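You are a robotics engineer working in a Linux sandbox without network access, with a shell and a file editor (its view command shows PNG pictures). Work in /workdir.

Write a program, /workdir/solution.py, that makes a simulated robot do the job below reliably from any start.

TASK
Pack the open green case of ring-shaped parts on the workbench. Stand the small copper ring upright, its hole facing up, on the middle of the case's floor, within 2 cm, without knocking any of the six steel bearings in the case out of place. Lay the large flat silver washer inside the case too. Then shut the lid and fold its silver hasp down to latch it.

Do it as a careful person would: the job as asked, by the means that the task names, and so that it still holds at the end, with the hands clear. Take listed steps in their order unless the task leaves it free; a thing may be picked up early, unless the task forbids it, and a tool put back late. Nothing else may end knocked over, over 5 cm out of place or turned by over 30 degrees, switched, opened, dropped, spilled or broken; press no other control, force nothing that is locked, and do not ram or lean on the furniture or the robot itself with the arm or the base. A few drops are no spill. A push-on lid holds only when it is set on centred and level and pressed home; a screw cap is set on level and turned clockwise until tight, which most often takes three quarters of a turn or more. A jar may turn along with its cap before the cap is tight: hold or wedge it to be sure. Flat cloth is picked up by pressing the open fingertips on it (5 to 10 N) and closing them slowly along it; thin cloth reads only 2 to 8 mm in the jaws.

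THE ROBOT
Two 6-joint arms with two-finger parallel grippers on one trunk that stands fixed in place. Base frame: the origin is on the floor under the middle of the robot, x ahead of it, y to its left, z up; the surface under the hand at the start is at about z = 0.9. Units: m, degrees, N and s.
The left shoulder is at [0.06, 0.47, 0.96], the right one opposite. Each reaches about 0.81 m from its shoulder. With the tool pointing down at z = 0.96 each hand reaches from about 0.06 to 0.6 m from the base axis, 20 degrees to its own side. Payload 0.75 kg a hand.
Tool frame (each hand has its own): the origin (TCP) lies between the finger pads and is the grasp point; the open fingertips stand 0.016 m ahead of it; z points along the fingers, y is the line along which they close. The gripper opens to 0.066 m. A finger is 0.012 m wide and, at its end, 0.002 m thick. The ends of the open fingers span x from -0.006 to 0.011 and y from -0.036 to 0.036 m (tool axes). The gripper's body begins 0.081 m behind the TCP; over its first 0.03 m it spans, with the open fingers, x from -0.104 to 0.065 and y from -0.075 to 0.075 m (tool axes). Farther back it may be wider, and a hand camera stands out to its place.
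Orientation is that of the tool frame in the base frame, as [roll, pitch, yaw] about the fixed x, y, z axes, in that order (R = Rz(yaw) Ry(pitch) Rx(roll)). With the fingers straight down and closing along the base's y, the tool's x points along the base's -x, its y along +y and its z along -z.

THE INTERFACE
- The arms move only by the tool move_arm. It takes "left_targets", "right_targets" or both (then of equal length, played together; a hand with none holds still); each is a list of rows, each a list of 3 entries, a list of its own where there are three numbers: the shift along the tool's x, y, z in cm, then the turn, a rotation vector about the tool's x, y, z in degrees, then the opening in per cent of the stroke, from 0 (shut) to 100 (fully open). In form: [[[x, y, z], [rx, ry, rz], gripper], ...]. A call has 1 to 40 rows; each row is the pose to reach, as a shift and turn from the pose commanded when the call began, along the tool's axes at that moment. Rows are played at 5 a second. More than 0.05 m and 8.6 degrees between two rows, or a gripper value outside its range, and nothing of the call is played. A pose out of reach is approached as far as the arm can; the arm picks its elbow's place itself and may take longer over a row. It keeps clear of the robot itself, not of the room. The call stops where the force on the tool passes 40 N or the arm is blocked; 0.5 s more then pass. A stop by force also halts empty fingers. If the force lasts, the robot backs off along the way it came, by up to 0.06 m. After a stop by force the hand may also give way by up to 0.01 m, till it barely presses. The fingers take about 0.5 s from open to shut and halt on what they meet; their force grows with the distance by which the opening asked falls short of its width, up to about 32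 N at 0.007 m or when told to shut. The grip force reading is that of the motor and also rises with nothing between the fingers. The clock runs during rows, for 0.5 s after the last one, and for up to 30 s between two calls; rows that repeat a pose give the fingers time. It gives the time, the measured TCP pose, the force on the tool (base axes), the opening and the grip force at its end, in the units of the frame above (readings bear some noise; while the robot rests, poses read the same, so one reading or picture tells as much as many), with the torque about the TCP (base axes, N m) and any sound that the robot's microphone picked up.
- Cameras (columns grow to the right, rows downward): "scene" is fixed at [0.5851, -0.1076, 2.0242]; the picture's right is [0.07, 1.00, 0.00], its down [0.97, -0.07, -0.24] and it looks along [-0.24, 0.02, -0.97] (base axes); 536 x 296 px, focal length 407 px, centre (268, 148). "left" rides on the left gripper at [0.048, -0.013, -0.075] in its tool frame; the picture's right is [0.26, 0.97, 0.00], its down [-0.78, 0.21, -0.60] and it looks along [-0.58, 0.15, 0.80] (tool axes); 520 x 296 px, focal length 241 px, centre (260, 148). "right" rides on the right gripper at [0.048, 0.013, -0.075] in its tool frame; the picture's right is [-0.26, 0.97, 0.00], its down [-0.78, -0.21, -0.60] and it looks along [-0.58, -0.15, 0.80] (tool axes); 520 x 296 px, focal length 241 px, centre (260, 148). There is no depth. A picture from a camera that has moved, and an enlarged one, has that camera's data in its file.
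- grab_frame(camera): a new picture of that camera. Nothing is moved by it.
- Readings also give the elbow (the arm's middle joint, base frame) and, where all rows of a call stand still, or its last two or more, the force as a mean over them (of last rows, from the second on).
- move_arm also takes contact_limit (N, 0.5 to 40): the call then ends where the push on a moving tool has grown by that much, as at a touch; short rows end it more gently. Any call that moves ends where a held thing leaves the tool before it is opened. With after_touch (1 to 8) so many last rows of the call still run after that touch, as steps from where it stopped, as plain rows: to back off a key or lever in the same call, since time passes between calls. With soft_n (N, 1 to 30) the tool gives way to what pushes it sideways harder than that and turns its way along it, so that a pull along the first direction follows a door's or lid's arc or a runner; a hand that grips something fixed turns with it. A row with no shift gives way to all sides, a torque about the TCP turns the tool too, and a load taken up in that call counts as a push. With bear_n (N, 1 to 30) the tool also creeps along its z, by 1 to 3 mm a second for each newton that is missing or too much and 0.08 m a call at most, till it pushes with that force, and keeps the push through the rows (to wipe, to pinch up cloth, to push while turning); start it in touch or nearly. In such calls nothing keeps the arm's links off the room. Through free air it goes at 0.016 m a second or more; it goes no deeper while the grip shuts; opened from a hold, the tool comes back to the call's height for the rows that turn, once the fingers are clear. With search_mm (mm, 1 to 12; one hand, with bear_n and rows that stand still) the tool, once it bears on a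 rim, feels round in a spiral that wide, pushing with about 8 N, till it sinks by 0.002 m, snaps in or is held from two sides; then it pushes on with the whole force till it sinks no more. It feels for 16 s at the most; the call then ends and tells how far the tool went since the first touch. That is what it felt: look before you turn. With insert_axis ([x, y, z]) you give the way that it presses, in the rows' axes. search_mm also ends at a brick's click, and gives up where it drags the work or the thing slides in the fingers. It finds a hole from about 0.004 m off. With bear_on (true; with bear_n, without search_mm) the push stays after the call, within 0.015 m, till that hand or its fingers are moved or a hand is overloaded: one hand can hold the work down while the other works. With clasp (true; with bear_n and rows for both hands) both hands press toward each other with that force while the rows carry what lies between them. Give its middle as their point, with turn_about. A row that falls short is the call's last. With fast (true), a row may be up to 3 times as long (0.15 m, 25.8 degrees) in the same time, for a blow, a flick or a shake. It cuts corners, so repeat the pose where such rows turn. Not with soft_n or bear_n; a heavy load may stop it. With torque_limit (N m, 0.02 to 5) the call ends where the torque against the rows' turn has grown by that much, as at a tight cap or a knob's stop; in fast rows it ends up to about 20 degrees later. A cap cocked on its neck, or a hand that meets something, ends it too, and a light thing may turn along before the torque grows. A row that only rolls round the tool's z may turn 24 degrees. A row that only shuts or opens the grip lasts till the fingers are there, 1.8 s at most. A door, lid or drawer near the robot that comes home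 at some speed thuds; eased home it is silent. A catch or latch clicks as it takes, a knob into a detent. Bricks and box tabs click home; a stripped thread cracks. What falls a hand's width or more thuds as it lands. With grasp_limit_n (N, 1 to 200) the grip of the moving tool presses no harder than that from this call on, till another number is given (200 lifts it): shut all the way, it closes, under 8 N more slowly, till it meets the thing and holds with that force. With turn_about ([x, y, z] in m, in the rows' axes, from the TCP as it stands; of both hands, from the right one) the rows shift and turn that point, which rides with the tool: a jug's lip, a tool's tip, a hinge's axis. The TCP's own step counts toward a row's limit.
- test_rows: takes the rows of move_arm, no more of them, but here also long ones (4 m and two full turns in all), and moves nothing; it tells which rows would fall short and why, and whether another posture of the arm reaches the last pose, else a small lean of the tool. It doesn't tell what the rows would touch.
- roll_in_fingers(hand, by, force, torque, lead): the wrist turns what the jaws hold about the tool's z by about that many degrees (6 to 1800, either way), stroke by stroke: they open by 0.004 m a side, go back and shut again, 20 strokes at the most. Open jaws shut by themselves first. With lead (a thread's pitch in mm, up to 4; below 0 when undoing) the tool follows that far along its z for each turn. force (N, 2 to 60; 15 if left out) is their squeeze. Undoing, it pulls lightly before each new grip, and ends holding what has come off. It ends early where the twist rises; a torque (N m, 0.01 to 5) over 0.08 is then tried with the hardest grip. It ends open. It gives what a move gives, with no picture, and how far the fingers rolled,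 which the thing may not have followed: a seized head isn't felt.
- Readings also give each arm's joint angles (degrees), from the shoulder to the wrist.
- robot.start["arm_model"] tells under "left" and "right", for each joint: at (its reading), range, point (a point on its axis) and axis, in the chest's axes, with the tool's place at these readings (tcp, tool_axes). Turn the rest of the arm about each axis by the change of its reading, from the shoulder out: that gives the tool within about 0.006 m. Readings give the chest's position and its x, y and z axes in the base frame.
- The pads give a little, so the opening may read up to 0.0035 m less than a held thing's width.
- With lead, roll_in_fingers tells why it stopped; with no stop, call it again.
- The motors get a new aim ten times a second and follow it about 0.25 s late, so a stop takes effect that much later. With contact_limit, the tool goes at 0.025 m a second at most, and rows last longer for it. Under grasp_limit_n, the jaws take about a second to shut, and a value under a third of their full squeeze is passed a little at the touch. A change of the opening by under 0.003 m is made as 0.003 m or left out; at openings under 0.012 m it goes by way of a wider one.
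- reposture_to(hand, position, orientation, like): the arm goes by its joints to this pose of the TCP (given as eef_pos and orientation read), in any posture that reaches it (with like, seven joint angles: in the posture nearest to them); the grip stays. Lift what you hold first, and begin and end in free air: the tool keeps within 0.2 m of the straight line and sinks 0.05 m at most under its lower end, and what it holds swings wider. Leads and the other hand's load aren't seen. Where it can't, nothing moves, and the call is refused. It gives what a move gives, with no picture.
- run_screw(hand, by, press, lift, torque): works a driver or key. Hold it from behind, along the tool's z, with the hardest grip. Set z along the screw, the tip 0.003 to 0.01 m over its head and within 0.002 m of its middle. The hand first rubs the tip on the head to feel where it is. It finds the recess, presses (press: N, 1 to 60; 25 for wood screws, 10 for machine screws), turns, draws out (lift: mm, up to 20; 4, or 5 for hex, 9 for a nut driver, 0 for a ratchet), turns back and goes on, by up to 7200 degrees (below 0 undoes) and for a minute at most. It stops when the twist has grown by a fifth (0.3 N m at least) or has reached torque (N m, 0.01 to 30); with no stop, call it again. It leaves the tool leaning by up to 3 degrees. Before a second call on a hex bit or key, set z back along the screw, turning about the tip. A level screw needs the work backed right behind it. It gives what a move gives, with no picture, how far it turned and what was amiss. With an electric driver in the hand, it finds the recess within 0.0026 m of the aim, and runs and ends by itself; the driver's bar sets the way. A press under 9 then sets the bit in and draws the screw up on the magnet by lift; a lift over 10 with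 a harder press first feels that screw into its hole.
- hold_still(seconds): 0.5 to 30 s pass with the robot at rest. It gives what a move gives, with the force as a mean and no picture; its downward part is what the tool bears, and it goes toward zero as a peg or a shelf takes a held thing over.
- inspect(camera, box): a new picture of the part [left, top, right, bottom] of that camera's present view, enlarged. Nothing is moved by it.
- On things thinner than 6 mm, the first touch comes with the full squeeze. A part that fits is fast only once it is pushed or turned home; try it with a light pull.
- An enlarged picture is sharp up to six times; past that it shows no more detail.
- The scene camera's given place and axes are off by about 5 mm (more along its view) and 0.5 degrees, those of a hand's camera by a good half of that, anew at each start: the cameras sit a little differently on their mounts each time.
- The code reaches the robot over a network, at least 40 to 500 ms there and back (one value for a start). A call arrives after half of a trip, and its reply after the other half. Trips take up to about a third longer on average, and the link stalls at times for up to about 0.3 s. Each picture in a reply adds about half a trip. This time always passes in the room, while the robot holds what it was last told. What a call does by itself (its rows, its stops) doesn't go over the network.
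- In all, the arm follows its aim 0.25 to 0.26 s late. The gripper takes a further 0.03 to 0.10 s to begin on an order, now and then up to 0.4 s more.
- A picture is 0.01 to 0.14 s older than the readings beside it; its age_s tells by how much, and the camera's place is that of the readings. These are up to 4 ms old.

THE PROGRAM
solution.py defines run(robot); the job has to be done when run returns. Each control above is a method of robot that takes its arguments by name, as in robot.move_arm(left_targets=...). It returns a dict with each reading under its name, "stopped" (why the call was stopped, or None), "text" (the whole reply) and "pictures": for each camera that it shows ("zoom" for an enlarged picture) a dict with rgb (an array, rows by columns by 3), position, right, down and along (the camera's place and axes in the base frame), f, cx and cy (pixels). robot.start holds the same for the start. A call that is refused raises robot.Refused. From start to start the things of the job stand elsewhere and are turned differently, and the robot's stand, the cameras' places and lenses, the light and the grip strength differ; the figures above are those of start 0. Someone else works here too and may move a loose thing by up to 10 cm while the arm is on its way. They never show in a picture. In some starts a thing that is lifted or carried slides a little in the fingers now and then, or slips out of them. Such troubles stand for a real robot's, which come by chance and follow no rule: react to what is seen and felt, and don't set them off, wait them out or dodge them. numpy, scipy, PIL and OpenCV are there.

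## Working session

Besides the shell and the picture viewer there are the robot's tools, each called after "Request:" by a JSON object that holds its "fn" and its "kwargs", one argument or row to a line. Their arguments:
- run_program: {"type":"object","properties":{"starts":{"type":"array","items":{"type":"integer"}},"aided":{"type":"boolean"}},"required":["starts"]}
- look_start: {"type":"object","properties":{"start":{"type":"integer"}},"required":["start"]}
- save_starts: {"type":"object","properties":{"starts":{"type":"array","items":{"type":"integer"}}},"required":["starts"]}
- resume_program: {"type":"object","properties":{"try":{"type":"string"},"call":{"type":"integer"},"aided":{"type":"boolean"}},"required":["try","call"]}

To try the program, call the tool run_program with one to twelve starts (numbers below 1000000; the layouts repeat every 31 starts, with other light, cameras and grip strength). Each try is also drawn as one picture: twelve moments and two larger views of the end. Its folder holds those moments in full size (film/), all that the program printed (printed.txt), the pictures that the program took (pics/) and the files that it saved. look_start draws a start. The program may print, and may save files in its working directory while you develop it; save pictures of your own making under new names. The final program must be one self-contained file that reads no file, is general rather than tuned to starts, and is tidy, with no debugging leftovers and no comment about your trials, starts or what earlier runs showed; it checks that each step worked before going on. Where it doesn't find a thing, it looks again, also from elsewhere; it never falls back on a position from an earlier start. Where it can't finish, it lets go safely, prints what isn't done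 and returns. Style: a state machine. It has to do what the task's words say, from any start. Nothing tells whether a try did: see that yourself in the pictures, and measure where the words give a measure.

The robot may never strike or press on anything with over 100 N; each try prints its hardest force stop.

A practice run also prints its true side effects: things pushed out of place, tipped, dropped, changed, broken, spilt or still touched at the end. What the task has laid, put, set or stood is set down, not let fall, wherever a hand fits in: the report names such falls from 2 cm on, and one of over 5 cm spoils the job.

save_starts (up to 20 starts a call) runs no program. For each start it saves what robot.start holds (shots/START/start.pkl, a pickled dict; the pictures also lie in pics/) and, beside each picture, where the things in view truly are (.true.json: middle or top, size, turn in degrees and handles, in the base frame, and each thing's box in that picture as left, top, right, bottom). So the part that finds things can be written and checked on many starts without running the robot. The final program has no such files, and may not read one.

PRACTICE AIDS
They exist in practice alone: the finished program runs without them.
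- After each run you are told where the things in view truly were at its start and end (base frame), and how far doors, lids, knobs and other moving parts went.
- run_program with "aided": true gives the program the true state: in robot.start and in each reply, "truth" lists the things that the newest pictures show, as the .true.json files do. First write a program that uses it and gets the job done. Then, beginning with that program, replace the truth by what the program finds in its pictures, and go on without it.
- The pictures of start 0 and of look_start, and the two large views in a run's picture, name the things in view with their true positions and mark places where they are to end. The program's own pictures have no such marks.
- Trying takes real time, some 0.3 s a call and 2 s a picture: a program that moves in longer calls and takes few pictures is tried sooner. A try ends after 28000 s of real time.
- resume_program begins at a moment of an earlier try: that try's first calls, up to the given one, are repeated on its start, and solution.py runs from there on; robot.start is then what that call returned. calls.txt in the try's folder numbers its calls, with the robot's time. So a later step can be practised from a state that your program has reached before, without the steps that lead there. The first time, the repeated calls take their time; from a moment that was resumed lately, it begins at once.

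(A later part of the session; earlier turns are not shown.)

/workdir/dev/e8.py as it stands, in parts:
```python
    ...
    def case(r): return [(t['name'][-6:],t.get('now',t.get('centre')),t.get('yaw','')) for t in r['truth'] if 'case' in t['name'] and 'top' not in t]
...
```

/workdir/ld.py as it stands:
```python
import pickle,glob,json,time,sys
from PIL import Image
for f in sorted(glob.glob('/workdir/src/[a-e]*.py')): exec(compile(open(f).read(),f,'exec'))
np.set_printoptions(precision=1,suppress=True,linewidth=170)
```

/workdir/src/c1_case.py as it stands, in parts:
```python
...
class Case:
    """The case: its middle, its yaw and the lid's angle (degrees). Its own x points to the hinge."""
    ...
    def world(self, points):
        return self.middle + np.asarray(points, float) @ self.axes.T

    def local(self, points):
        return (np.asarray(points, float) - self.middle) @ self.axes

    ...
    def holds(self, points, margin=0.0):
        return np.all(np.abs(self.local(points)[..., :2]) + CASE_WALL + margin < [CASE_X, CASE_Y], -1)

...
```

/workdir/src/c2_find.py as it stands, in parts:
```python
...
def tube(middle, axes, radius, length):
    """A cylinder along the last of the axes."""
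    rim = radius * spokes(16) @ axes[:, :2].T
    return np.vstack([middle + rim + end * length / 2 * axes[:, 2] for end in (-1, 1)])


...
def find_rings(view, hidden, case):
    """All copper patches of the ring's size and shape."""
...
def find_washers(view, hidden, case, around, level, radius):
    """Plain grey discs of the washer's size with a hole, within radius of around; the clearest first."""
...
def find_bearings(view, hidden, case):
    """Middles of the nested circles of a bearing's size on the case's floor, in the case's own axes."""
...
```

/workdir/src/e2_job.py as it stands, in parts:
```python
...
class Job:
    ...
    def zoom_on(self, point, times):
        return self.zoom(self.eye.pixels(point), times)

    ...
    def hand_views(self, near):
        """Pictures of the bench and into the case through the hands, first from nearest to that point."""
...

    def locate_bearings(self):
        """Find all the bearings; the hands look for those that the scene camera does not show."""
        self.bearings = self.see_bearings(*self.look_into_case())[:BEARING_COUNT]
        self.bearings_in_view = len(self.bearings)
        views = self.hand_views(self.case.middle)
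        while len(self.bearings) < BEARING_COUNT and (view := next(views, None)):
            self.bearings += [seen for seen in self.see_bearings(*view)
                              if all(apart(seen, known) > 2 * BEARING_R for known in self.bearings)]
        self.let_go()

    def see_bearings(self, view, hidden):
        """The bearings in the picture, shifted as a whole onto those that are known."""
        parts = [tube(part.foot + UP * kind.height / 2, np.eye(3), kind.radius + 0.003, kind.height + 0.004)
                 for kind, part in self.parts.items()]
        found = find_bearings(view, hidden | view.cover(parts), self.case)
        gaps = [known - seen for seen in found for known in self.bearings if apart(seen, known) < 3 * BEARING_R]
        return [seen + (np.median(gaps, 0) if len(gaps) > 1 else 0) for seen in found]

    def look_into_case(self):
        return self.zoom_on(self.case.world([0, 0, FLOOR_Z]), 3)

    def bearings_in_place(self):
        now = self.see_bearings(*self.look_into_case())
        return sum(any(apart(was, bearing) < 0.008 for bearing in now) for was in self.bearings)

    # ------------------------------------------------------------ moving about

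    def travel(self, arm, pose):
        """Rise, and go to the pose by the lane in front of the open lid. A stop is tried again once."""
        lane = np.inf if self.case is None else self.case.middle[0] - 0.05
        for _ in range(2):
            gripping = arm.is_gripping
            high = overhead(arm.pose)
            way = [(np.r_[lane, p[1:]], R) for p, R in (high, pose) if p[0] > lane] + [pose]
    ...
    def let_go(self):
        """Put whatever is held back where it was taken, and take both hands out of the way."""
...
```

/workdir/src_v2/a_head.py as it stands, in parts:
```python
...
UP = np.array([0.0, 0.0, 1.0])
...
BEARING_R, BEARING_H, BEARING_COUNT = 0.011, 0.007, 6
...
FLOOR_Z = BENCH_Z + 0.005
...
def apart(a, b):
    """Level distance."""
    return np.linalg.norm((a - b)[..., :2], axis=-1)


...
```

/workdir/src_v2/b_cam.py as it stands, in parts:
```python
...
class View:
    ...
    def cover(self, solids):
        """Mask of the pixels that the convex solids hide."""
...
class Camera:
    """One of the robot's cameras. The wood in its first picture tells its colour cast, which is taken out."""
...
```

View /workdir/my/a.png

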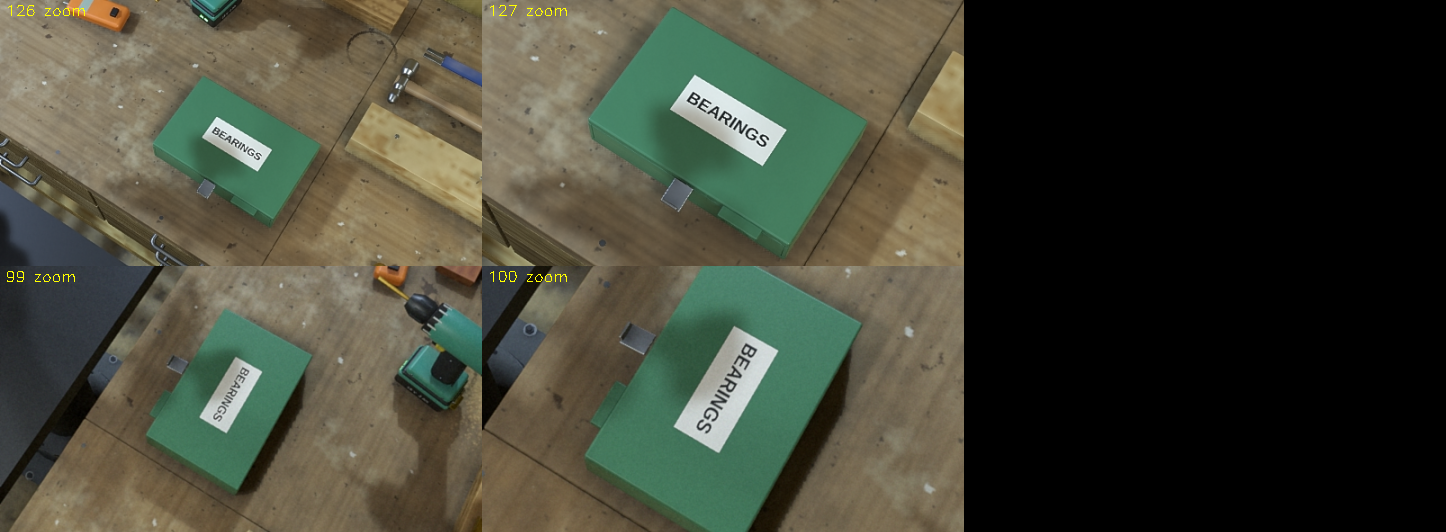

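```bash
cd /workdir && python - <<'E'
s=open('src/e2_job.py').read()
a=s.index('    def locate_bearings(self):'); b=s.index('    # ------------------------------------------------------------ moving about')
s=s[:a]+'''    def locate_bearings(self):
        """Find all the bearings. The hands look for the hidden ones, and line up on those that are known."""
        self.bearings = self.see_bearings()[:BEARING_COUNT]
        self.bearings_in_view = len(self.bearings)
        views = self.hand_views(self.case.middle)
        while len(self.bearings) < BEARING_COUNT and (view := next(views, None)):
            found = find_bearings(*view, self.case)
            gaps = [known - seen for seen in found for known in self.bearings if apart(seen, known) < 3 * BEARING_R]
            shift = np.median(gaps, 0) if gaps else 0
            self.bearings += [seen + shift for seen in found
                              if all(apart(seen + shift, known) > 2 * BEARING_R for known in self.bearings)]
        self.let_go()

    def see_bearings(self):
        view, hidden = self.zoom_on(self.case.world([0, 0, FLOOR_Z]), 3)
        parts = [tube(part.foot + UP * kind.height / 2, np.eye(3), kind.radius + 0.003, kind.height + 0.004)
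                 for kind, part in self.parts.items()]
        return find_bearings(view, hidden | view.cover(parts), self.case)

    def bearings_in_place(self):
        now = self.see_bearings()
        return sum(any(apart(was, bearing) < 0.008 for bearing in now) for was in self.bearings)

'''+s[b:]
open('src/e2_job.py','w').write(s)
E
cat > t_b6.py <<'E'
from ld import *
import re
class R: pass
n=0;bad=0
for run in sorted(glob.glob('runs/0[34]*')):
    try: log=pickle.load(open(run+'/log.pkl','rb')); T=open(run+'/trace.txt').read()
    except Exception: continue
    if 'shut_lid shut_lid' not in T: continue
    r=R(); r.start=log[0][2]
    if 'scene' not in r.start.get('pictures',{}): continue
    cam=Camera(r,'scene')
    for l in T.split('shut_lid shut_lid')[1].split('hold_lid')[0].split('\n'):
        w=l.split()
        if len(w)<4: continue
        if w[2]=='find_case' and w[3]!='None':
            a=list(map(float,re.findall(r'-?\d+\.?\d*',l.split('Case(')[1]))); case=Case(a[0]/1e3,a[1]/1e3,a[2],a[3])
        if w[2] in('find_bearings','find_case') and 'zoom' in log[int(w[0])][2]['pictures']:
            v=cam.view(log[int(w[0])][2]['pictures']['zoom']); h=np.zeros(v.rgb.shape[:2],bool); n+=1
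            W=[p for p in find_washers(v,h,case,case.middle+FLOOR_Z*UP,FLOOR_Z,0.1) if case.holds(p.foot)]; Rg=[p for p in find_rings(v,h,case) if case.holds(p.foot)]
            if W or Rg: bad+=1; print(run,w[0],[(case.local(p.foot)*1000,p.clarity) for p in W+Rg])
print(n,bad)
E
python t_b6.py
```

```text
runs/030_start11 31 [(array([  8.8, -47. , 905. ]), np.float64(1.4293746685892648)), (array([-12.8,  47. , 905. ]), np.float64(1.3852207402686711))]
runs/030_start11 32 [(array([-13.2, -47. , 905. ]), np.float64(2.498938249593942)), (array([-12.8,  47. , 905. ]), np.float64(2.058602823521647)), (array([-12.,   7., 905.]), np.float64(1.2428644998303695))]
runs/030_start11 33 [(array([ -5.2, -48. , 905. ]), np.float64(1.6508423008302124)), (array([-25.8,  47.1, 905. ]), np.float64(1.5497982273952928))]
runs/030_start27 34 [(array([  8.5, -52.9, 905. ]), np.float64(1.3441932891210762))]
runs/030_start27 35 [(array([ 29.6,  44.3, 905. ]), np.float64(3.6136529357613156)), (array([ 29.4, -50.7, 905. ]), np.float64(3.1652484147788322)), (array([  8. ,   4.1, 905. ]), np.float64(1.994723859925966))]
runs/030_start27 36 [(array([ 10.8,  46.1, 905. ]), np.float64(1.3544313832047608)), (array([ 10.3, -53.9, 905. ]), np.float64(1.2339374910419536))]
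runs/030_start29 32 [(array([  3.2, -46. , 905. ]), np.float64(2.0784324824083225)), (array([  2.8,  49. , 905. ]), np.float64(1.8703601117352442))]
runs/030_start29 33 [(array([ -2., -46., 905.]), np.float64(2.2822942586828265)), (array([-23.,  49., 905.]), np.float64(1.9512065295477907))]
runs/030_start30 32 [(array([ 13., -43., 905.]), np.float64(1.6286140214101876))]
runs/030_start30 33 [(array([ 13., -42., 905.]), np.float64(3.6738443820255586)), (array([ 13.,  52., 905.]), np.float64(3.16929552351936)), (array([ 13.,  -3., 905.]), np.float64(1.502935758053433))]
runs/030_start30 34 [(array([ 13.1, -41. , 905. ]), np.float64(1.3835157431059453)), (array([ 13.8,  53. , 905. ]), np.float64(1.295439134581632))]
runs/031_start155 102 [(array([ 10., -44., 905.]), np.float64(2.4494207436299424)), (array([-11.,  50., 905.]), np.float64(1.5944347264177043))]
runs/031_start155 103 [(array([ 10., -44., 905.]), np.float64(4.380118550563458)), (array([ 10.,  50., 905.]), np.float64(2.4364061715408867)), (array([-11.,  12., 905.]), np.float64(1.6413432822107596))]
runs/031_start155 104 [(array([  9., -43., 905.]), np.float64(2.623997371023247)), (array([ 10.,  50., 905.]), np.float64(1.335062806127163))]
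runs/031_start156 94 [(array([ 20.9, -36.1, 905. ]), np.float64(2.7166989656889307)), (array([ -0.8,  58. , 905. ]), np.float64(2.1745260855621384))]
runs/031_start156 95 [(array([ 20.9, -36.1, 905. ]), np.float64(2.632019556722163)), (array([ -0.9,  20. , 905. ]), np.float64(2.348653697931751)), (array([ -0.8,  58. , 905. ]), np.float64(2.2448184574611756))]
runs/031_start156 96 [(array([ 21.1, -36. , 905. ]), np.float64(2.9257800191789)), (array([ -1.1,  58. , 905. ]), np.float64(1.9504103178331733))]
runs/031_start157 79 [(array([-10.7, -47.9, 905. ]), np.float64(1.3409449358446925)), (array([ 12.6,  45.8, 905. ]), np.float64(1.2233328607151441))]
runs/031_start157 80 [(array([ 13.4, -50.2, 905. ]), np.float64(1.381465577165815)), (array([ 12.6,  46.8, 905. ]), np.float64(1.2854164034315885))]
runs/031_start158 96 [(array([  7.2, -49. , 905. ]), np.float64(2.05647953200114)), (array([  7.8,  46. , 905. ]), np.float64(1.7695723702702502))]
runs/031_start158 97 [(array([-13.2,  46. , 905. ]), np.float64(2.6041209785775883)), (array([-13.9, -41. , 905. ]), np.float64(2.465390285083608))]
runs/031_start158 98 [(array([  7.2, -49. , 905. ]), np.float64(2.485791164477496)), (array([  6.8,  46. , 905. ]), np.float64(1.8765202358710034))]
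runs/031_start159 136 [(array([  4.1, -44. , 905. ]), np.float64(1.9627409964620832)), (array([-17.1,  50. , 905. ]), np.float64(1.6631574323887235))]
runs/031_start159 137 [(array([  4.1, -44. , 905. ]), np.float64(2.6729339580726057)), (array([  4.9,  50. , 905. ]), np.float64(2.345058674804133)), (array([-17.,  12., 905.]), np.float64(2.300443055916376))]
runs/031_start159 138 [(array([  1.1, -43. , 905. ]), np.float64(1.96203879852374)), (array([-20.1,  51. , 905. ]), np.float64(1.9287482263671805))]
runs/031_start160 94 [(array([ 14.6, -42.2, 905. ]), np.float64(1.9459578004204259)), (array([ 14.5,  51.9, 905. ]), np.float64(1.5472738703554616))]
runs/031_start160 95 [(array([ 14.6, -42.2, 905. ]), np.float64(3.0510746837308065)), (array([ 13.5,  51.9, 905. ]), np.float64(2.1041784446413105)), (array([ -6. ,  -0.9, 905. ]), np.float64(1.4397767054364141))]
runs/031_start160 96 [(array([ 15.8, -41.1, 905. ]), np.float64(1.8743786529653823)), (array([ 15.3,  52.9, 905. ]), np.float64(1.6407004712777495))]
runs/031_start161 94 [(array([  5.7, -45. , 905. ]), np.float64(1.7962560745371259)), (array([  6.3,  50. , 905. ]), np.float64(1.5314561783895717))]
runs/031_start161 95 [(array([  5.7, -45. , 905. ]), np.float64(3.9504631180708807)), (array([  6.3,  50. , 905. ]), np.float64(3.0425210124833257)), (array([-14.9,  10.1, 905. ]), np.float64(1.8304595956492429))]
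runs/031_start161 96 [(array([  5.8, -45. , 905. ]), np.float64(1.8611640097257773)), (array([  6.3,  50. , 905. ]), np.float64(1.487616551145614))]
runs/031_start162 93 [(array([ 12.9, -41. , 905. ]), np.float64(2.260913442972148)), (array([ 13.1,  56. , 905. ]), np.float64(1.6657925188003178))]
runs/031_start162 94 [(array([ 13.9,  55. , 905. ]), np.float64(1.9710555836523325)), (array([ 14.1, -41. , 905. ]), np.float64(1.9441171280246745))]
runs/031_start163 78 [(array([  8.7,  46.1, 905. ]), np.float64(2.174685289533908)), (array([  8.3, -47.9, 905. ]), np.float64(1.9655248252893331))]
runs/031_start163 79 [(array([  8.7,  46.1, 905. ]), np.float64(4.0730216336672775)), (array([  8.3, -47.9, 905. ]), np.float64(3.7251607930665838)), (array([-12. ,  -7.1, 905. ]), np.float64(2.70858068889274))]
runs/031_start163 80 [(array([  8.5,  46.1, 905. ]), np.float64(2.2440206883910547)), (array([  8.5, -47.9, 905. ]), np.float64(1.841162610077692))]
runs/031_start164 116 [(array([  6., -44., 905.]), np.float64(1.9162208434726096)), (array([-15.,  50., 905.]), np.float64(1.5739410478660856))]
runs/031_start164 117 [(array([  6., -44., 905.]), np.float64(3.6651053300731475)), (array([  6.,  50., 905.]), np.float64(2.4871422605019258)), (array([-15.,  12., 905.]), np.float64(1.763176540227092))]
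runs/031_start164 118 [(array([  4.2, -43. , 905. ]), np.float64(1.6637319496406977)), (array([  3.8,  51. , 905. ]), np.float64(1.2882068207061281))]
runs/031_start165 79 [(array([-12.7,  61.1, 905. ]), np.float64(1.550061540302965)), (array([-14.2, -33.9, 905. ]), np.float64(1.5336103070436278))]
runs/031_start165 80 [(array([  8.8, -35. , 905. ]), np.float64(3.2683432507517725)), (array([-12.7,  61.1, 905. ]), np.float64(2.3169373577305357)), (array([-12.9,  21.1, 905. ]), np.float64(1.2321323814220952))]
runs/031_start165 81 [(array([-13.,  63., 905.]), np.float64(1.4256697560155493)), (array([  8., -32., 905.]), np.float64(1.3216538360162315))]
runs/031_start185 96 [(array([  6.9, -40. , 905. ]), np.float64(1.857777349727822))]
runs/031_start185 97 [(array([  7.9, -41. , 905. ]), np.float64(1.763092052154577))]
runs/032_start166 101 [(array([  5.5, -43.9, 905. ]), np.float64(2.1309371207836145)), (array([  5.5,  50.1, 905. ]), np.float64(1.6214656550085986))]
runs/032_start166 102 [(array([ -0.4,  51. , 905. ]), np.float64(1.980828896759369)), (array([ -1.6, -43. , 905. ]), np.float64(1.8696605825445693))]
runs/032_start167 133 [(array([ 17. , -11.9, 905. ]), np.float64(1.7971117005144865)), (array([ 15.7,  87.1, 905. ]), np.float64(1.4900230919143407))]
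runs/032_start167 134 [(array([ 16., -10., 905.]), np.float64(2.0584364546996894)), (array([ 17.,  77., 905.]), np.float64(1.2046406517520123))]
runs/032_start168 78 [(array([-14., -19., 905.]), np.float64(1.5168600158053016)), (array([  6.9,  55. , 905. ]), np.float64(1.509398763305158))]
runs/032_start168 79 [(array([  7.2, -39. , 905. ]), np.float64(1.7063819910265492)), (array([  6.7,  55. , 905. ]), np.float64(1.5371866701878028))]
runs/032_start169 90 [(array([  4.2, -42. , 905. ]), np.float64(2.6362034223707944)), (array([  4.7,  53. , 905. ]), np.float64(1.6305793384525926))]
runs/032_start169 91 [(array([  4.2, -42. , 905. ]), np.float64(3.545617978034826)), (array([  4.7,  53. , 905. ]), np.float64(2.9187285078080296))]
runs/032_start169 92 [(array([  3.3, -40. , 905. ]), np.float64(2.230401484934647)), (array([  3.6,  55. , 905. ]), np.float64(1.5453715060306021))]
runs/032_start170 92 [(array([-15.7, -46.1, 905. ]), np.float64(1.885484366652801)), (array([  4.7,  49. , 905. ]), np.float64(1.866284978830572))]
runs/032_start170 93 [(array([  1.1, -46. , 905. ]), np.float64(2.1605263558122036)), (array([  0.9,  49. , 905. ]), np.float64(2.139797896228956))]
runs/032_start171 145 [(array([ 14.9, -47. , 905. ]), np.float64(2.8317772756782946)), (array([ -6.9,  46. , 905. ]), np.float64(1.925325448986272))]
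runs/032_start171 146 [(array([ 14.9, -47. , 905. ]), np.float64(3.61431736720696)), (array([ -6.9,  46. , 905. ]), np.float64(2.9144817140427395)), (array([ -5.,  -6., 905.]), np.float64(1.4633455837071463))]
runs/032_start171 147 [(array([ 13.5, -46.1, 905. ]), np.float64(2.1051272827460057)), (array([ -7.5,  49.1, 905. ]), np.float64(1.7423076252077487))]
runs/032_start172 91 [(array([ 14.1, -41.3, 905. ]), np.float64(1.6244063784165423)), (array([ -6.9,  53.2, 905. ]), np.float64(1.284397887095627))]
runs/032_start172 92 [(array([ 14.1, -41.3, 905. ]), np.float64(3.017742259820751)), (array([ -6.9,  54.2, 905. ]), np.float64(2.5788327938909887)), (array([ -6.7,  14.1, 905. ]), np.float64(2.1868585511060736))]
runs/032_start172 93 [(array([ 15.4, -40.2, 905. ]), np.float64(1.4866770709801949)), (array([ -5.1,  55.1, 905. ]), np.float64(1.221225296299603))]
runs/032_start173 117 [(array([  3.6, -54. , 905. ]), np.float64(2.194840833443523)), (array([-17.7,  43.1, 905. ]), np.float64(1.2156094493088228))]
runs/032_start173 118 [(array([ -0.5, -54. , 905. ]), np.float64(1.9618174440159266)), (array([ -0.6,  46. , 905. ]), np.float64(1.3572536122081007))]
runs/032_start174 101 [(array([  5.9, -41. , 905. ]), np.float64(1.6149372685720749)), (array([  6.1,  54. , 905. ]), np.float64(1.425011325198517))]
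runs/032_start174 102 [(array([  6., -40., 905.]), np.float64(1.6417535742100422)), (array([-15.,  54., 905.]), np.float64(1.3022208059631646))]
runs/032_start175 78 [(array([ 16.9,  39. , 905. ]), np.float64(1.8889856360948007)), (array([ 16.1, -54. , 905. ]), np.float64(1.3901013856972326))]
runs/032_start175 79 [(array([ 16.9,  38.1, 905. ]), np.float64(1.9013845563053897))]
runs/032_start176 103 [(array([  6.7, -39. , 905. ]), np.float64(1.6416841727776024))]
runs/032_start176 104 [(array([  6.7, -39. , 905. ]), np.float64(3.2286207118600214)), (array([  7.4,  54.9, 905. ]), np.float64(2.287171584406736)), (array([-13.9,  17.1, 905. ]), np.float64(1.2543206823991928))]
runs/032_start176 105 [(array([  8.1, -37. , 905. ]), np.float64(1.7551068224762254)), (array([  7.9,  57. , 905. ]), np.float64(1.5321788606120523))]
runs/032_start185 95 [(array([  5.6, -44.1, 905. ]), np.float64(1.4185444349947876)), (array([-14.5,  53.1, 905. ]), np.float64(1.2306928392043406))]
runs/032_start185 96 [(array([  6.6, -42.1, 905. ]), np.float64(2.954754787919456)), (array([  6.5,  52.9, 905. ]), np.float64(2.164369903053771)), (array([-14. ,  -0.9, 905. ]), np.float64(1.408976644832276))]
runs/032_start185 97 [(array([  8.9, -41. , 905. ]), np.float64(1.3915272666362741)), (array([  8.2,  53. , 905. ]), np.float64(1.3210473568602492))]
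runs/033_start1 125 [(array([  4.5,  46. , 905. ]), np.float64(2.278923043316934)), (array([  4.5, -49. , 905. ]), np.float64(2.026128538929135))]
runs/033_start1 126 [(array([  0.5, -49. , 905. ]), np.float64(2.0247499313219812)), (array([  0.5,  46. , 905. ]), np.float64(1.9540863610272))]
runs/033_start13 123 [(array([ -3.8, -48.9, 905. ]), np.float64(1.6094917977367422)), (array([ -3.3,  46.1, 905. ]), np.float64(1.481190491647002))]
runs/033_start13 124 [(array([ -4.9, -48.9, 905. ]), np.float64(1.656893665881665)), (array([ -3.2,  46.1, 905. ]), np.float64(1.412788946756225))]
runs/033_start14 140 [(array([-11.,  -3., 905.]), np.float64(1.3190595625362809))]
runs/033_start14 141 [(array([ 11.,  -4., 905.]), np.float64(1.9733656587564765)), (array([-10.7,  90. , 905. ]), np.float64(1.2911382126053466))]
runs/033_start14 142 [(array([-13.,  -3., 905.]), np.float64(1.2076802831870632))]
runs/033_start20 118 [(array([ 14., -56., 905.]), np.float64(1.4589821419168454)), (array([ 15.,  38., 905.]), np.float64(1.2311381528035839))]
runs/033_start20 119 [(array([ 15., -56., 905.]), np.float64(1.4823716127454378)), (array([ -6.,  38., 905.]), np.float64(1.298226872496746))]
runs/033_start3 140 [(array([-15.9, -54. , 905. ]), np.float64(1.8356885258370292)), (array([  6.9,  40. , 905. ]), np.float64(1.6704521325021588))]
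runs/033_start3 141 [(array([-15.9, -54. , 905. ]), np.float64(1.762257764814039)), (array([  5.9,  39. , 905. ]), np.float64(1.6148113980664012))]
runs/034_start1 35 [(array([  4.1, -49. , 905. ]), np.float64(2.601988536217277)), (array([-17.1,  46. , 905. ]), np.float64(2.2443200698038503))]
runs/034_start1 36 [(array([-20.1,  46. , 905. ]), np.float64(2.040507097023253)), (array([  0.1, -49. , 905. ]), np.float64(1.967578746456375))]
runs/034_start12 36 [(array([ 11.4, -43.9, 905. ]), np.float64(2.6184709812779094)), (array([ 11.6,  50.1, 905. ]), np.float64(2.1180744658948436))]
runs/034_start12 37 [(array([ 11.5, -43.9, 905. ]), np.float64(2.848268529374696)), (array([ 11.5,  50.1, 905. ]), np.float64(2.1981501004720796))]
runs/034_start185 37 [(array([  5.9, -41. , 905. ]), np.float64(1.643914835532973))]
runs/034_start185 38 [(array([  6.9, -41. , 905. ]), np.float64(2.5870304444759653)), (array([-14.8,  53.1, 905. ]), np.float64(2.4175094088606914)), (array([-14.,   0., 905.]), np.float64(1.4990729446573645))]
runs/034_start185 39 [(array([  8.9, -41. , 905. ]), np.float64(1.6286027316321146))]
runs/034_start27 37 [(array([  8.5, -52.9, 905. ]), np.float64(1.2483280520776199)), (array([ 29.6,  46.3, 905. ]), np.float64(1.224126305034059))]
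runs/034_start27 38 [(array([ 29.4, -50.7, 905. ]), np.float64(3.2168476016382)), (array([ 29.6,  44.3, 905. ]), np.float64(3.1777621796628406)), (array([  8. ,   4.1, 905. ]), np.float64(1.6496346100177957))]
runs/034_start27 39 [(array([ 30.8,  45.2, 905. ]), np.float64(1.4113178898339902))]
runs/034_start29 36 [(array([  3.3, -46. , 905. ]), np.float64(1.8880543897378863)), (array([  1.7,  49. , 905. ]), np.float64(1.8502514034001531))]
runs/034_start29 37 [(array([ -2., -46., 905.]), np.float64(1.9144688816252986)), (array([-23.,  49., 905.]), np.float64(1.8005047175662854))]
runs/036_start1001 81 [(array([ -8.4, -54.9, 905. ]), np.float64(1.493758612657272)), (array([ -6.7,  40. , 905. ]), np.float64(1.3174826547616183))]
runs/036_start1001 82 [(array([ -6.9,  39. , 905. ]), np.float64(1.5550628494260812)), (array([ 14.8, -55.1, 905. ]), np.float64(1.487290366121969))]
runs/040_start1001 80 [(array([ 14.6, -55.1, 905. ]), np.float64(2.0056326943280665)), (array([ 14.3,  39.9, 905. ]), np.float64(1.368366645486829))]
runs/040_start1001 81 [(array([ 15.2,  38.9, 905. ]), np.float64(2.10341287048104)), (array([ 14.7, -55.1, 905. ]), np.float64(1.5540966531922902))]
runs/040_start10010 83 [(array([ 10.2, -49. , 905. ]), np.float64(1.7575401747820512)), (array([  9.9,  36. , 905. ]), np.float64(1.4027839370995034))]
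runs/040_start10010 84 [(array([ 10.2, -49. , 905. ]), np.float64(3.156642686371312)), (array([  9.8,  46. , 905. ]), np.float64(2.350496255941441))]
runs/040_start10010 85 [(array([ -3.8, -49. , 905. ]), np.float64(1.8186800086240142)), (array([-25.2,  45.9, 905. ]), np.float64(1.3221793483017552))]
runs/040_start44721 99 [(array([  7.1, -44. , 905. ]), np.float64(1.3125184616869758))]
runs/040_start44721 100 [(array([  6.9,  50. , 905. ]), np.float64(2.2635873469001253)), (array([ 28.1, -44. , 905. ]), np.float64(2.005185426298227))]
runs/040_start44721 101 [(array([  8.8, -44. , 905. ]), np.float64(1.303827174184488))]
runs/040_start51 85 [(array([ 12.8, -39.1, 905. ]), np.float64(1.837669233736318)), (array([ 13.3,  55.9, 905. ]), np.float64(1.5389506958370962))]
runs/040_start51 86 [(array([ 14.1,  57. , 905. ]), np.float64(1.7023014860305483)), (array([ 13.9, -38. , 905. ]), np.float64(1.641012695487434))]
runs/040_start654321 97 [(array([ 22.9, -30.1, 905. ]), np.float64(1.6369167526155075))]
runs/040_start654321 98 [(array([ 22.8, -30.1, 905. ]), np.float64(1.5282625384714408)), (array([  0.4,  67. , 905. ]), np.float64(1.2250509143931718))]
runs/040_start73205 131 [(array([ 22.3,  54.3, 905. ]), np.float64(2.1050512680043485))]
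runs/040_start79 105 [(array([ 29.6, -52.6, 905. ]), np.float64(3.204121518362357)), (array([ 29.5,  41.4, 905. ]), np.float64(2.9848123647769067)), (array([  8. ,   3.1, 905. ]), np.float64(1.739369271836955))]
runs/040_start80 96 [(array([ -8.2,  47. , 905. ]), np.float64(2.0624955778794827)), (array([ -7.8, -47. , 905. ]), np.float64(1.3142045577620818))]
runs/040_start80 97 [(array([ -8.,  47., 905.]), np.float64(1.6873662063676165)), (array([ -7., -50., 905.]), np.float64(1.362983932737646))]
runs/041_start100003 94 [(array([-17.5,  92.1, 905. ]), np.float64(1.246512632104747))]
runs/041_start100003 95 [(array([-17. ,  -2.9, 905. ]), np.float64(1.9006861692425714)), (array([-17.5,  93.1, 905. ]), np.float64(1.5664963986124332))]
runs/041_start1517 117 [(array([  3.7, -40. , 905. ]), np.float64(1.87557776857186)), (array([-17.6,  55.1, 905. ]), np.float64(1.8552510856848172))]
runs/041_start1517 118 [(array([  3.7, -40. , 905. ]), np.float64(2.548200027752192)), (array([-17.6,  54.1, 905. ]), np.float64(2.415878244817804)), (array([-17. ,   2.1, 905. ]), np.float64(1.492142588706251))]
runs/041_start1517 119 [(array([  0.8, -39. , 905. ]), np.float64(1.8995191172555277)), (array([-20.7,  55.1, 905. ]), np.float64(1.6978442700046585))]
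runs/041_start161803 87 [(array([-21.9, -38.1, 905. ]), np.float64(1.7209972411435994))]
runs/041_start345678 110 [(array([ 28.2, -41.9, 905. ]), np.float64(1.3099706027142606))]
runs/041_start345678 111 [(array([ 28.2, -39.9, 905. ]), np.float64(2.9246454534394695)), (array([ 28.7,  54.2, 905. ]), np.float64(2.539640948607895))]
runs/041_start345678 112 [(array([  8.1, -41. , 905. ]), np.float64(1.4133483618905356))]
runs/041_start3777 114 [(array([ 50. ,   0.3, 905. ]), np.float64(1.5605973699064557))]
runs/041_start3777 115 [(array([ 50. ,   0.3, 905. ]), np.float64(1.5442492654560198))]
runs/041_start90 95 [(array([-18.9,  38.1, 905. ]), np.float64(2.059167618381294)), (array([  2.8, -57. , 905. ]), np.float64(1.6948433429803897))]
runs/041_start90 96 [(array([  2.8, -56. , 905. ]), np.float64(2.711394612717088)), (array([  3.1,  38. , 905. ]), np.float64(2.2284175711690333)), (array([-18. , -13.9, 905. ]), np.float64(1.2096303332409253))]
runs/041_start90 97 [(array([-22.3, -57.9, 905. ]), np.float64(2.2674002590853553)), (array([-21.8,  36.1, 905. ]), np.float64(1.6850940985626275))]
runs/041_start91093 120 [(array([  6.,  43., 905.]), np.float64(1.6771858952730156)), (array([  7., -56., 905.]), np.float64(1.418178041111668))]
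runs/041_start91093 121 [(array([  5.9,  44. , 905. ]), np.float64(1.4509279261896628))]
runs/042_start310000 82 [(array([  2.7,  50. , 905. ]), np.float64(2.067507985036834)), (array([  3.3, -45. , 905. ]), np.float64(1.9281544704627889))]
runs/042_start310000 83 [(array([ -2.9, -44. , 905. ]), np.float64(1.8317209721962122)), (array([ -4.1,  51. , 905. ]), np.float64(1.4683536881276236))]
runs/042_start310001 106 [(array([ -2.5,  38. , 905. ]), np.float64(1.4567288909598004)), (array([ 18.3, -56.2, 905. ]), np.float64(1.2606110152195833))]
runs/042_start310001 107 [(array([ 18.3, -56.2, 905. ]), np.float64(3.0022498707152043)), (array([ -2.5,  38. , 905. ]), np.float64(2.388339700147989)), (array([ -1.2, -15. , 905. ]), np.float64(1.6471488169691506))]
runs/042_start310001 108 [(array([ -1.2, -61. , 905. ]), np.float64(1.521518592561106)), (array([ -1.9,  35. , 905. ]), np.float64(1.2001810990764723))]
runs/042_start310002 82 [(array([-12.5,  40.2, 905. ]), np.float64(1.6249516396981953)), (array([-12.4, -32.9, 905. ]), np.float64(1.4968506582904222))]
runs/042_start310002 83 [(array([  8.3, -54.1, 905. ]), np.float64(3.450996883352154)), (array([-12.5,  40.2, 905. ]), np.float64(2.0614357338502756)), (array([-11.2, -12.9, 905. ]), np.float64(1.2343335301888416))]
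runs/042_start310002 84 [(array([-12.6,  39.1, 905. ]), np.float64(1.4951352067622823)), (array([  7.4, -55.1, 905. ]), np.float64(1.4940365101011397))]
runs/042_start310003 116 [(array([  7.1, -41. , 905. ]), np.float64(2.124173813612306)), (array([  6.9,  53. , 905. ]), np.float64(2.0860714432495606))]
runs/042_start310003 117 [(array([  6.1, -41. , 905. ]), np.float64(2.3814179131843844)), (array([  6.9,  53. , 905. ]), np.float64(1.9720205844761811)), (array([-14.,  13., 905.]), np.float64(1.691957306424759))]
runs/042_start310003 118 [(array([  6.3, -40. , 905. ]), np.float64(2.1635709260291094)), (array([  5.6,  54. , 905. ]), np.float64(1.6916373376681757))]
runs/042_start310005 126 [(array([ 27.6, -39.6, 905. ]), np.float64(1.688372313154232)), (array([ 27.2,  56.4, 905. ]), np.float64(1.4371956187230388))]
runs/042_start310005 127 [(array([ 27.6, -39.6, 905. ]), np.float64(3.615689356871089)), (array([ 27.2,  54.4, 905. ]), np.float64(2.4938379420652232)), (array([  5.8,  16.1, 905. ]), np.float64(1.422098451086046))]
runs/042_start310005 128 [(array([ 28.5, -39.7, 905. ]), np.float64(1.7975014891809402)), (array([ 28.3,  55.4, 905. ]), np.float64(1.4984519957790434))]
runs/042_start310006 82 [(array([-10.3,  43.2, 905. ]), np.float64(1.7159155666268429)), (array([ 10.2, -51.2, 905. ]), np.float64(1.5831784241092153)), (array([ -9.2,  -9.9, 905. ]), np.float64(1.5710172498017363))]
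runs/042_start310006 83 [(array([ 11.2, -51.2, 905. ]), np.float64(1.806653886065647)), (array([-10.3,  43.2, 905. ]), np.float64(1.7183647063029794))]
runs/042_start310011 81 [(array([  8.8, -44. , 905. ]), np.float64(1.3899900302961061))]
runs/042_start310011 82 [(array([ 28.9, -42.1, 905. ]), np.float64(3.275178859170078)), (array([ 29.2,  52.9, 905. ]), np.float64(3.123134678996349)), (array([  8.,  13., 905.]), np.float64(1.4951859005944663))]
runs/042_start310011 83 [(array([  9.9, -43. , 905. ]), np.float64(1.314297446022307))]
runs/042_start310012 99 [(array([  6.4, -34.1, 905. ]), np.float64(1.350191153331547)), (array([-14.9,  61.3, 905. ]), np.float64(1.3139417147020243))]
runs/042_start310012 100 [(array([  6.4, -35.1, 905. ]), np.float64(2.805312776516193)), (array([-14.9,  61.3, 905. ]), np.float64(1.7947379903791545))]
runs/042_start310012 101 [(array([  7.5, -33.1, 905. ]), np.float64(1.2798988194000882)), (array([  6.9,  64.9, 905. ]), np.float64(1.2776219294089033))]
runs/042_start310016 102 [(array([ -2.,  37., 905.]), np.float64(1.952935650738536)), (array([ 19., -57., 905.]), np.float64(1.6652802334732466))]
runs/042_start310016 103 [(array([ -2.9,  36. , 905. ]), np.float64(2.0835504539204335)), (array([ 17.9, -58. , 905. ]), np.float64(1.589032499216783))]
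runs/042_start345678 82 [(array([  8.2, -42. , 905. ]), np.float64(1.3019059633306695)), (array([  6.7,  54. , 905. ]), np.float64(1.2239025266970316))]
runs/042_start345678 83 [(array([ 28.2, -40.9, 905. ]), np.float64(2.602376540171035)), (array([ 28.7,  54.2, 905. ]), np.float64(2.1893673474642372))]
166 156
```

```bash
cd /workdir && ls && wc -l src/*.py && cat mk.sh final.sh
```

```text
crop.py
dev
final.sh
hasp
keep_final_v1.py
ld.py
m.py
mk.sh
mont.py
my
pics
replay_hasp.py
runs
shots
sm.py
solution.py
src
src_v1
src_v2
start0
t_all.py
t_b2.py
t_b3.py
t_b4.py
t_b5.py
t_b6.py
t_bear.py
t_c2.py
t_case.py
t_case2.py
t_clut.py
t_col.py
t_ev.py
t_find.py
t_got.py
t_gr.py
t_gr2.py
t_hasp.py
t_hasp0.py
t_hasp2.py
t_hasp3.py
t_hasp4.py
t_hasp5.py
t_hasp6.py
t_hs.py
t_hs2.py
t_hs3.py
t_lag.py
t_lat.py
t_lid.py
t_ly.py
t_mount.py
t_mount2.py
t_mv.py
t_off.py
t_off2.py
t_off3.py
t_plan.py
t_r1.py
t_reg.py
t_ring0.py
t_shots.py
t_shots2.py
t_slide.py
t_tip.py
t_var.py
tab.py
v.py
   84 src/a_head.py
  215 src/b_cam.py
   75 src/c1_case.py
  185 src/c2_find.py
  297 src/d_arm.py
  222 src/e1_plan.py
  488 src/e2_job.py
 1566 total
#!/bin/bash
cd /workdir; cat src/[a-e]*.py dev/trace.py "$@" > solution.py
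#!/bin/bash
cd /workdir; python - <<'P'
import glob
open('solution.py','w').write('\n\n\n'.join(open(f).read().strip('\n') for f in sorted(glob.glob('src/[a-e]*.py')))+'\n')
P
```

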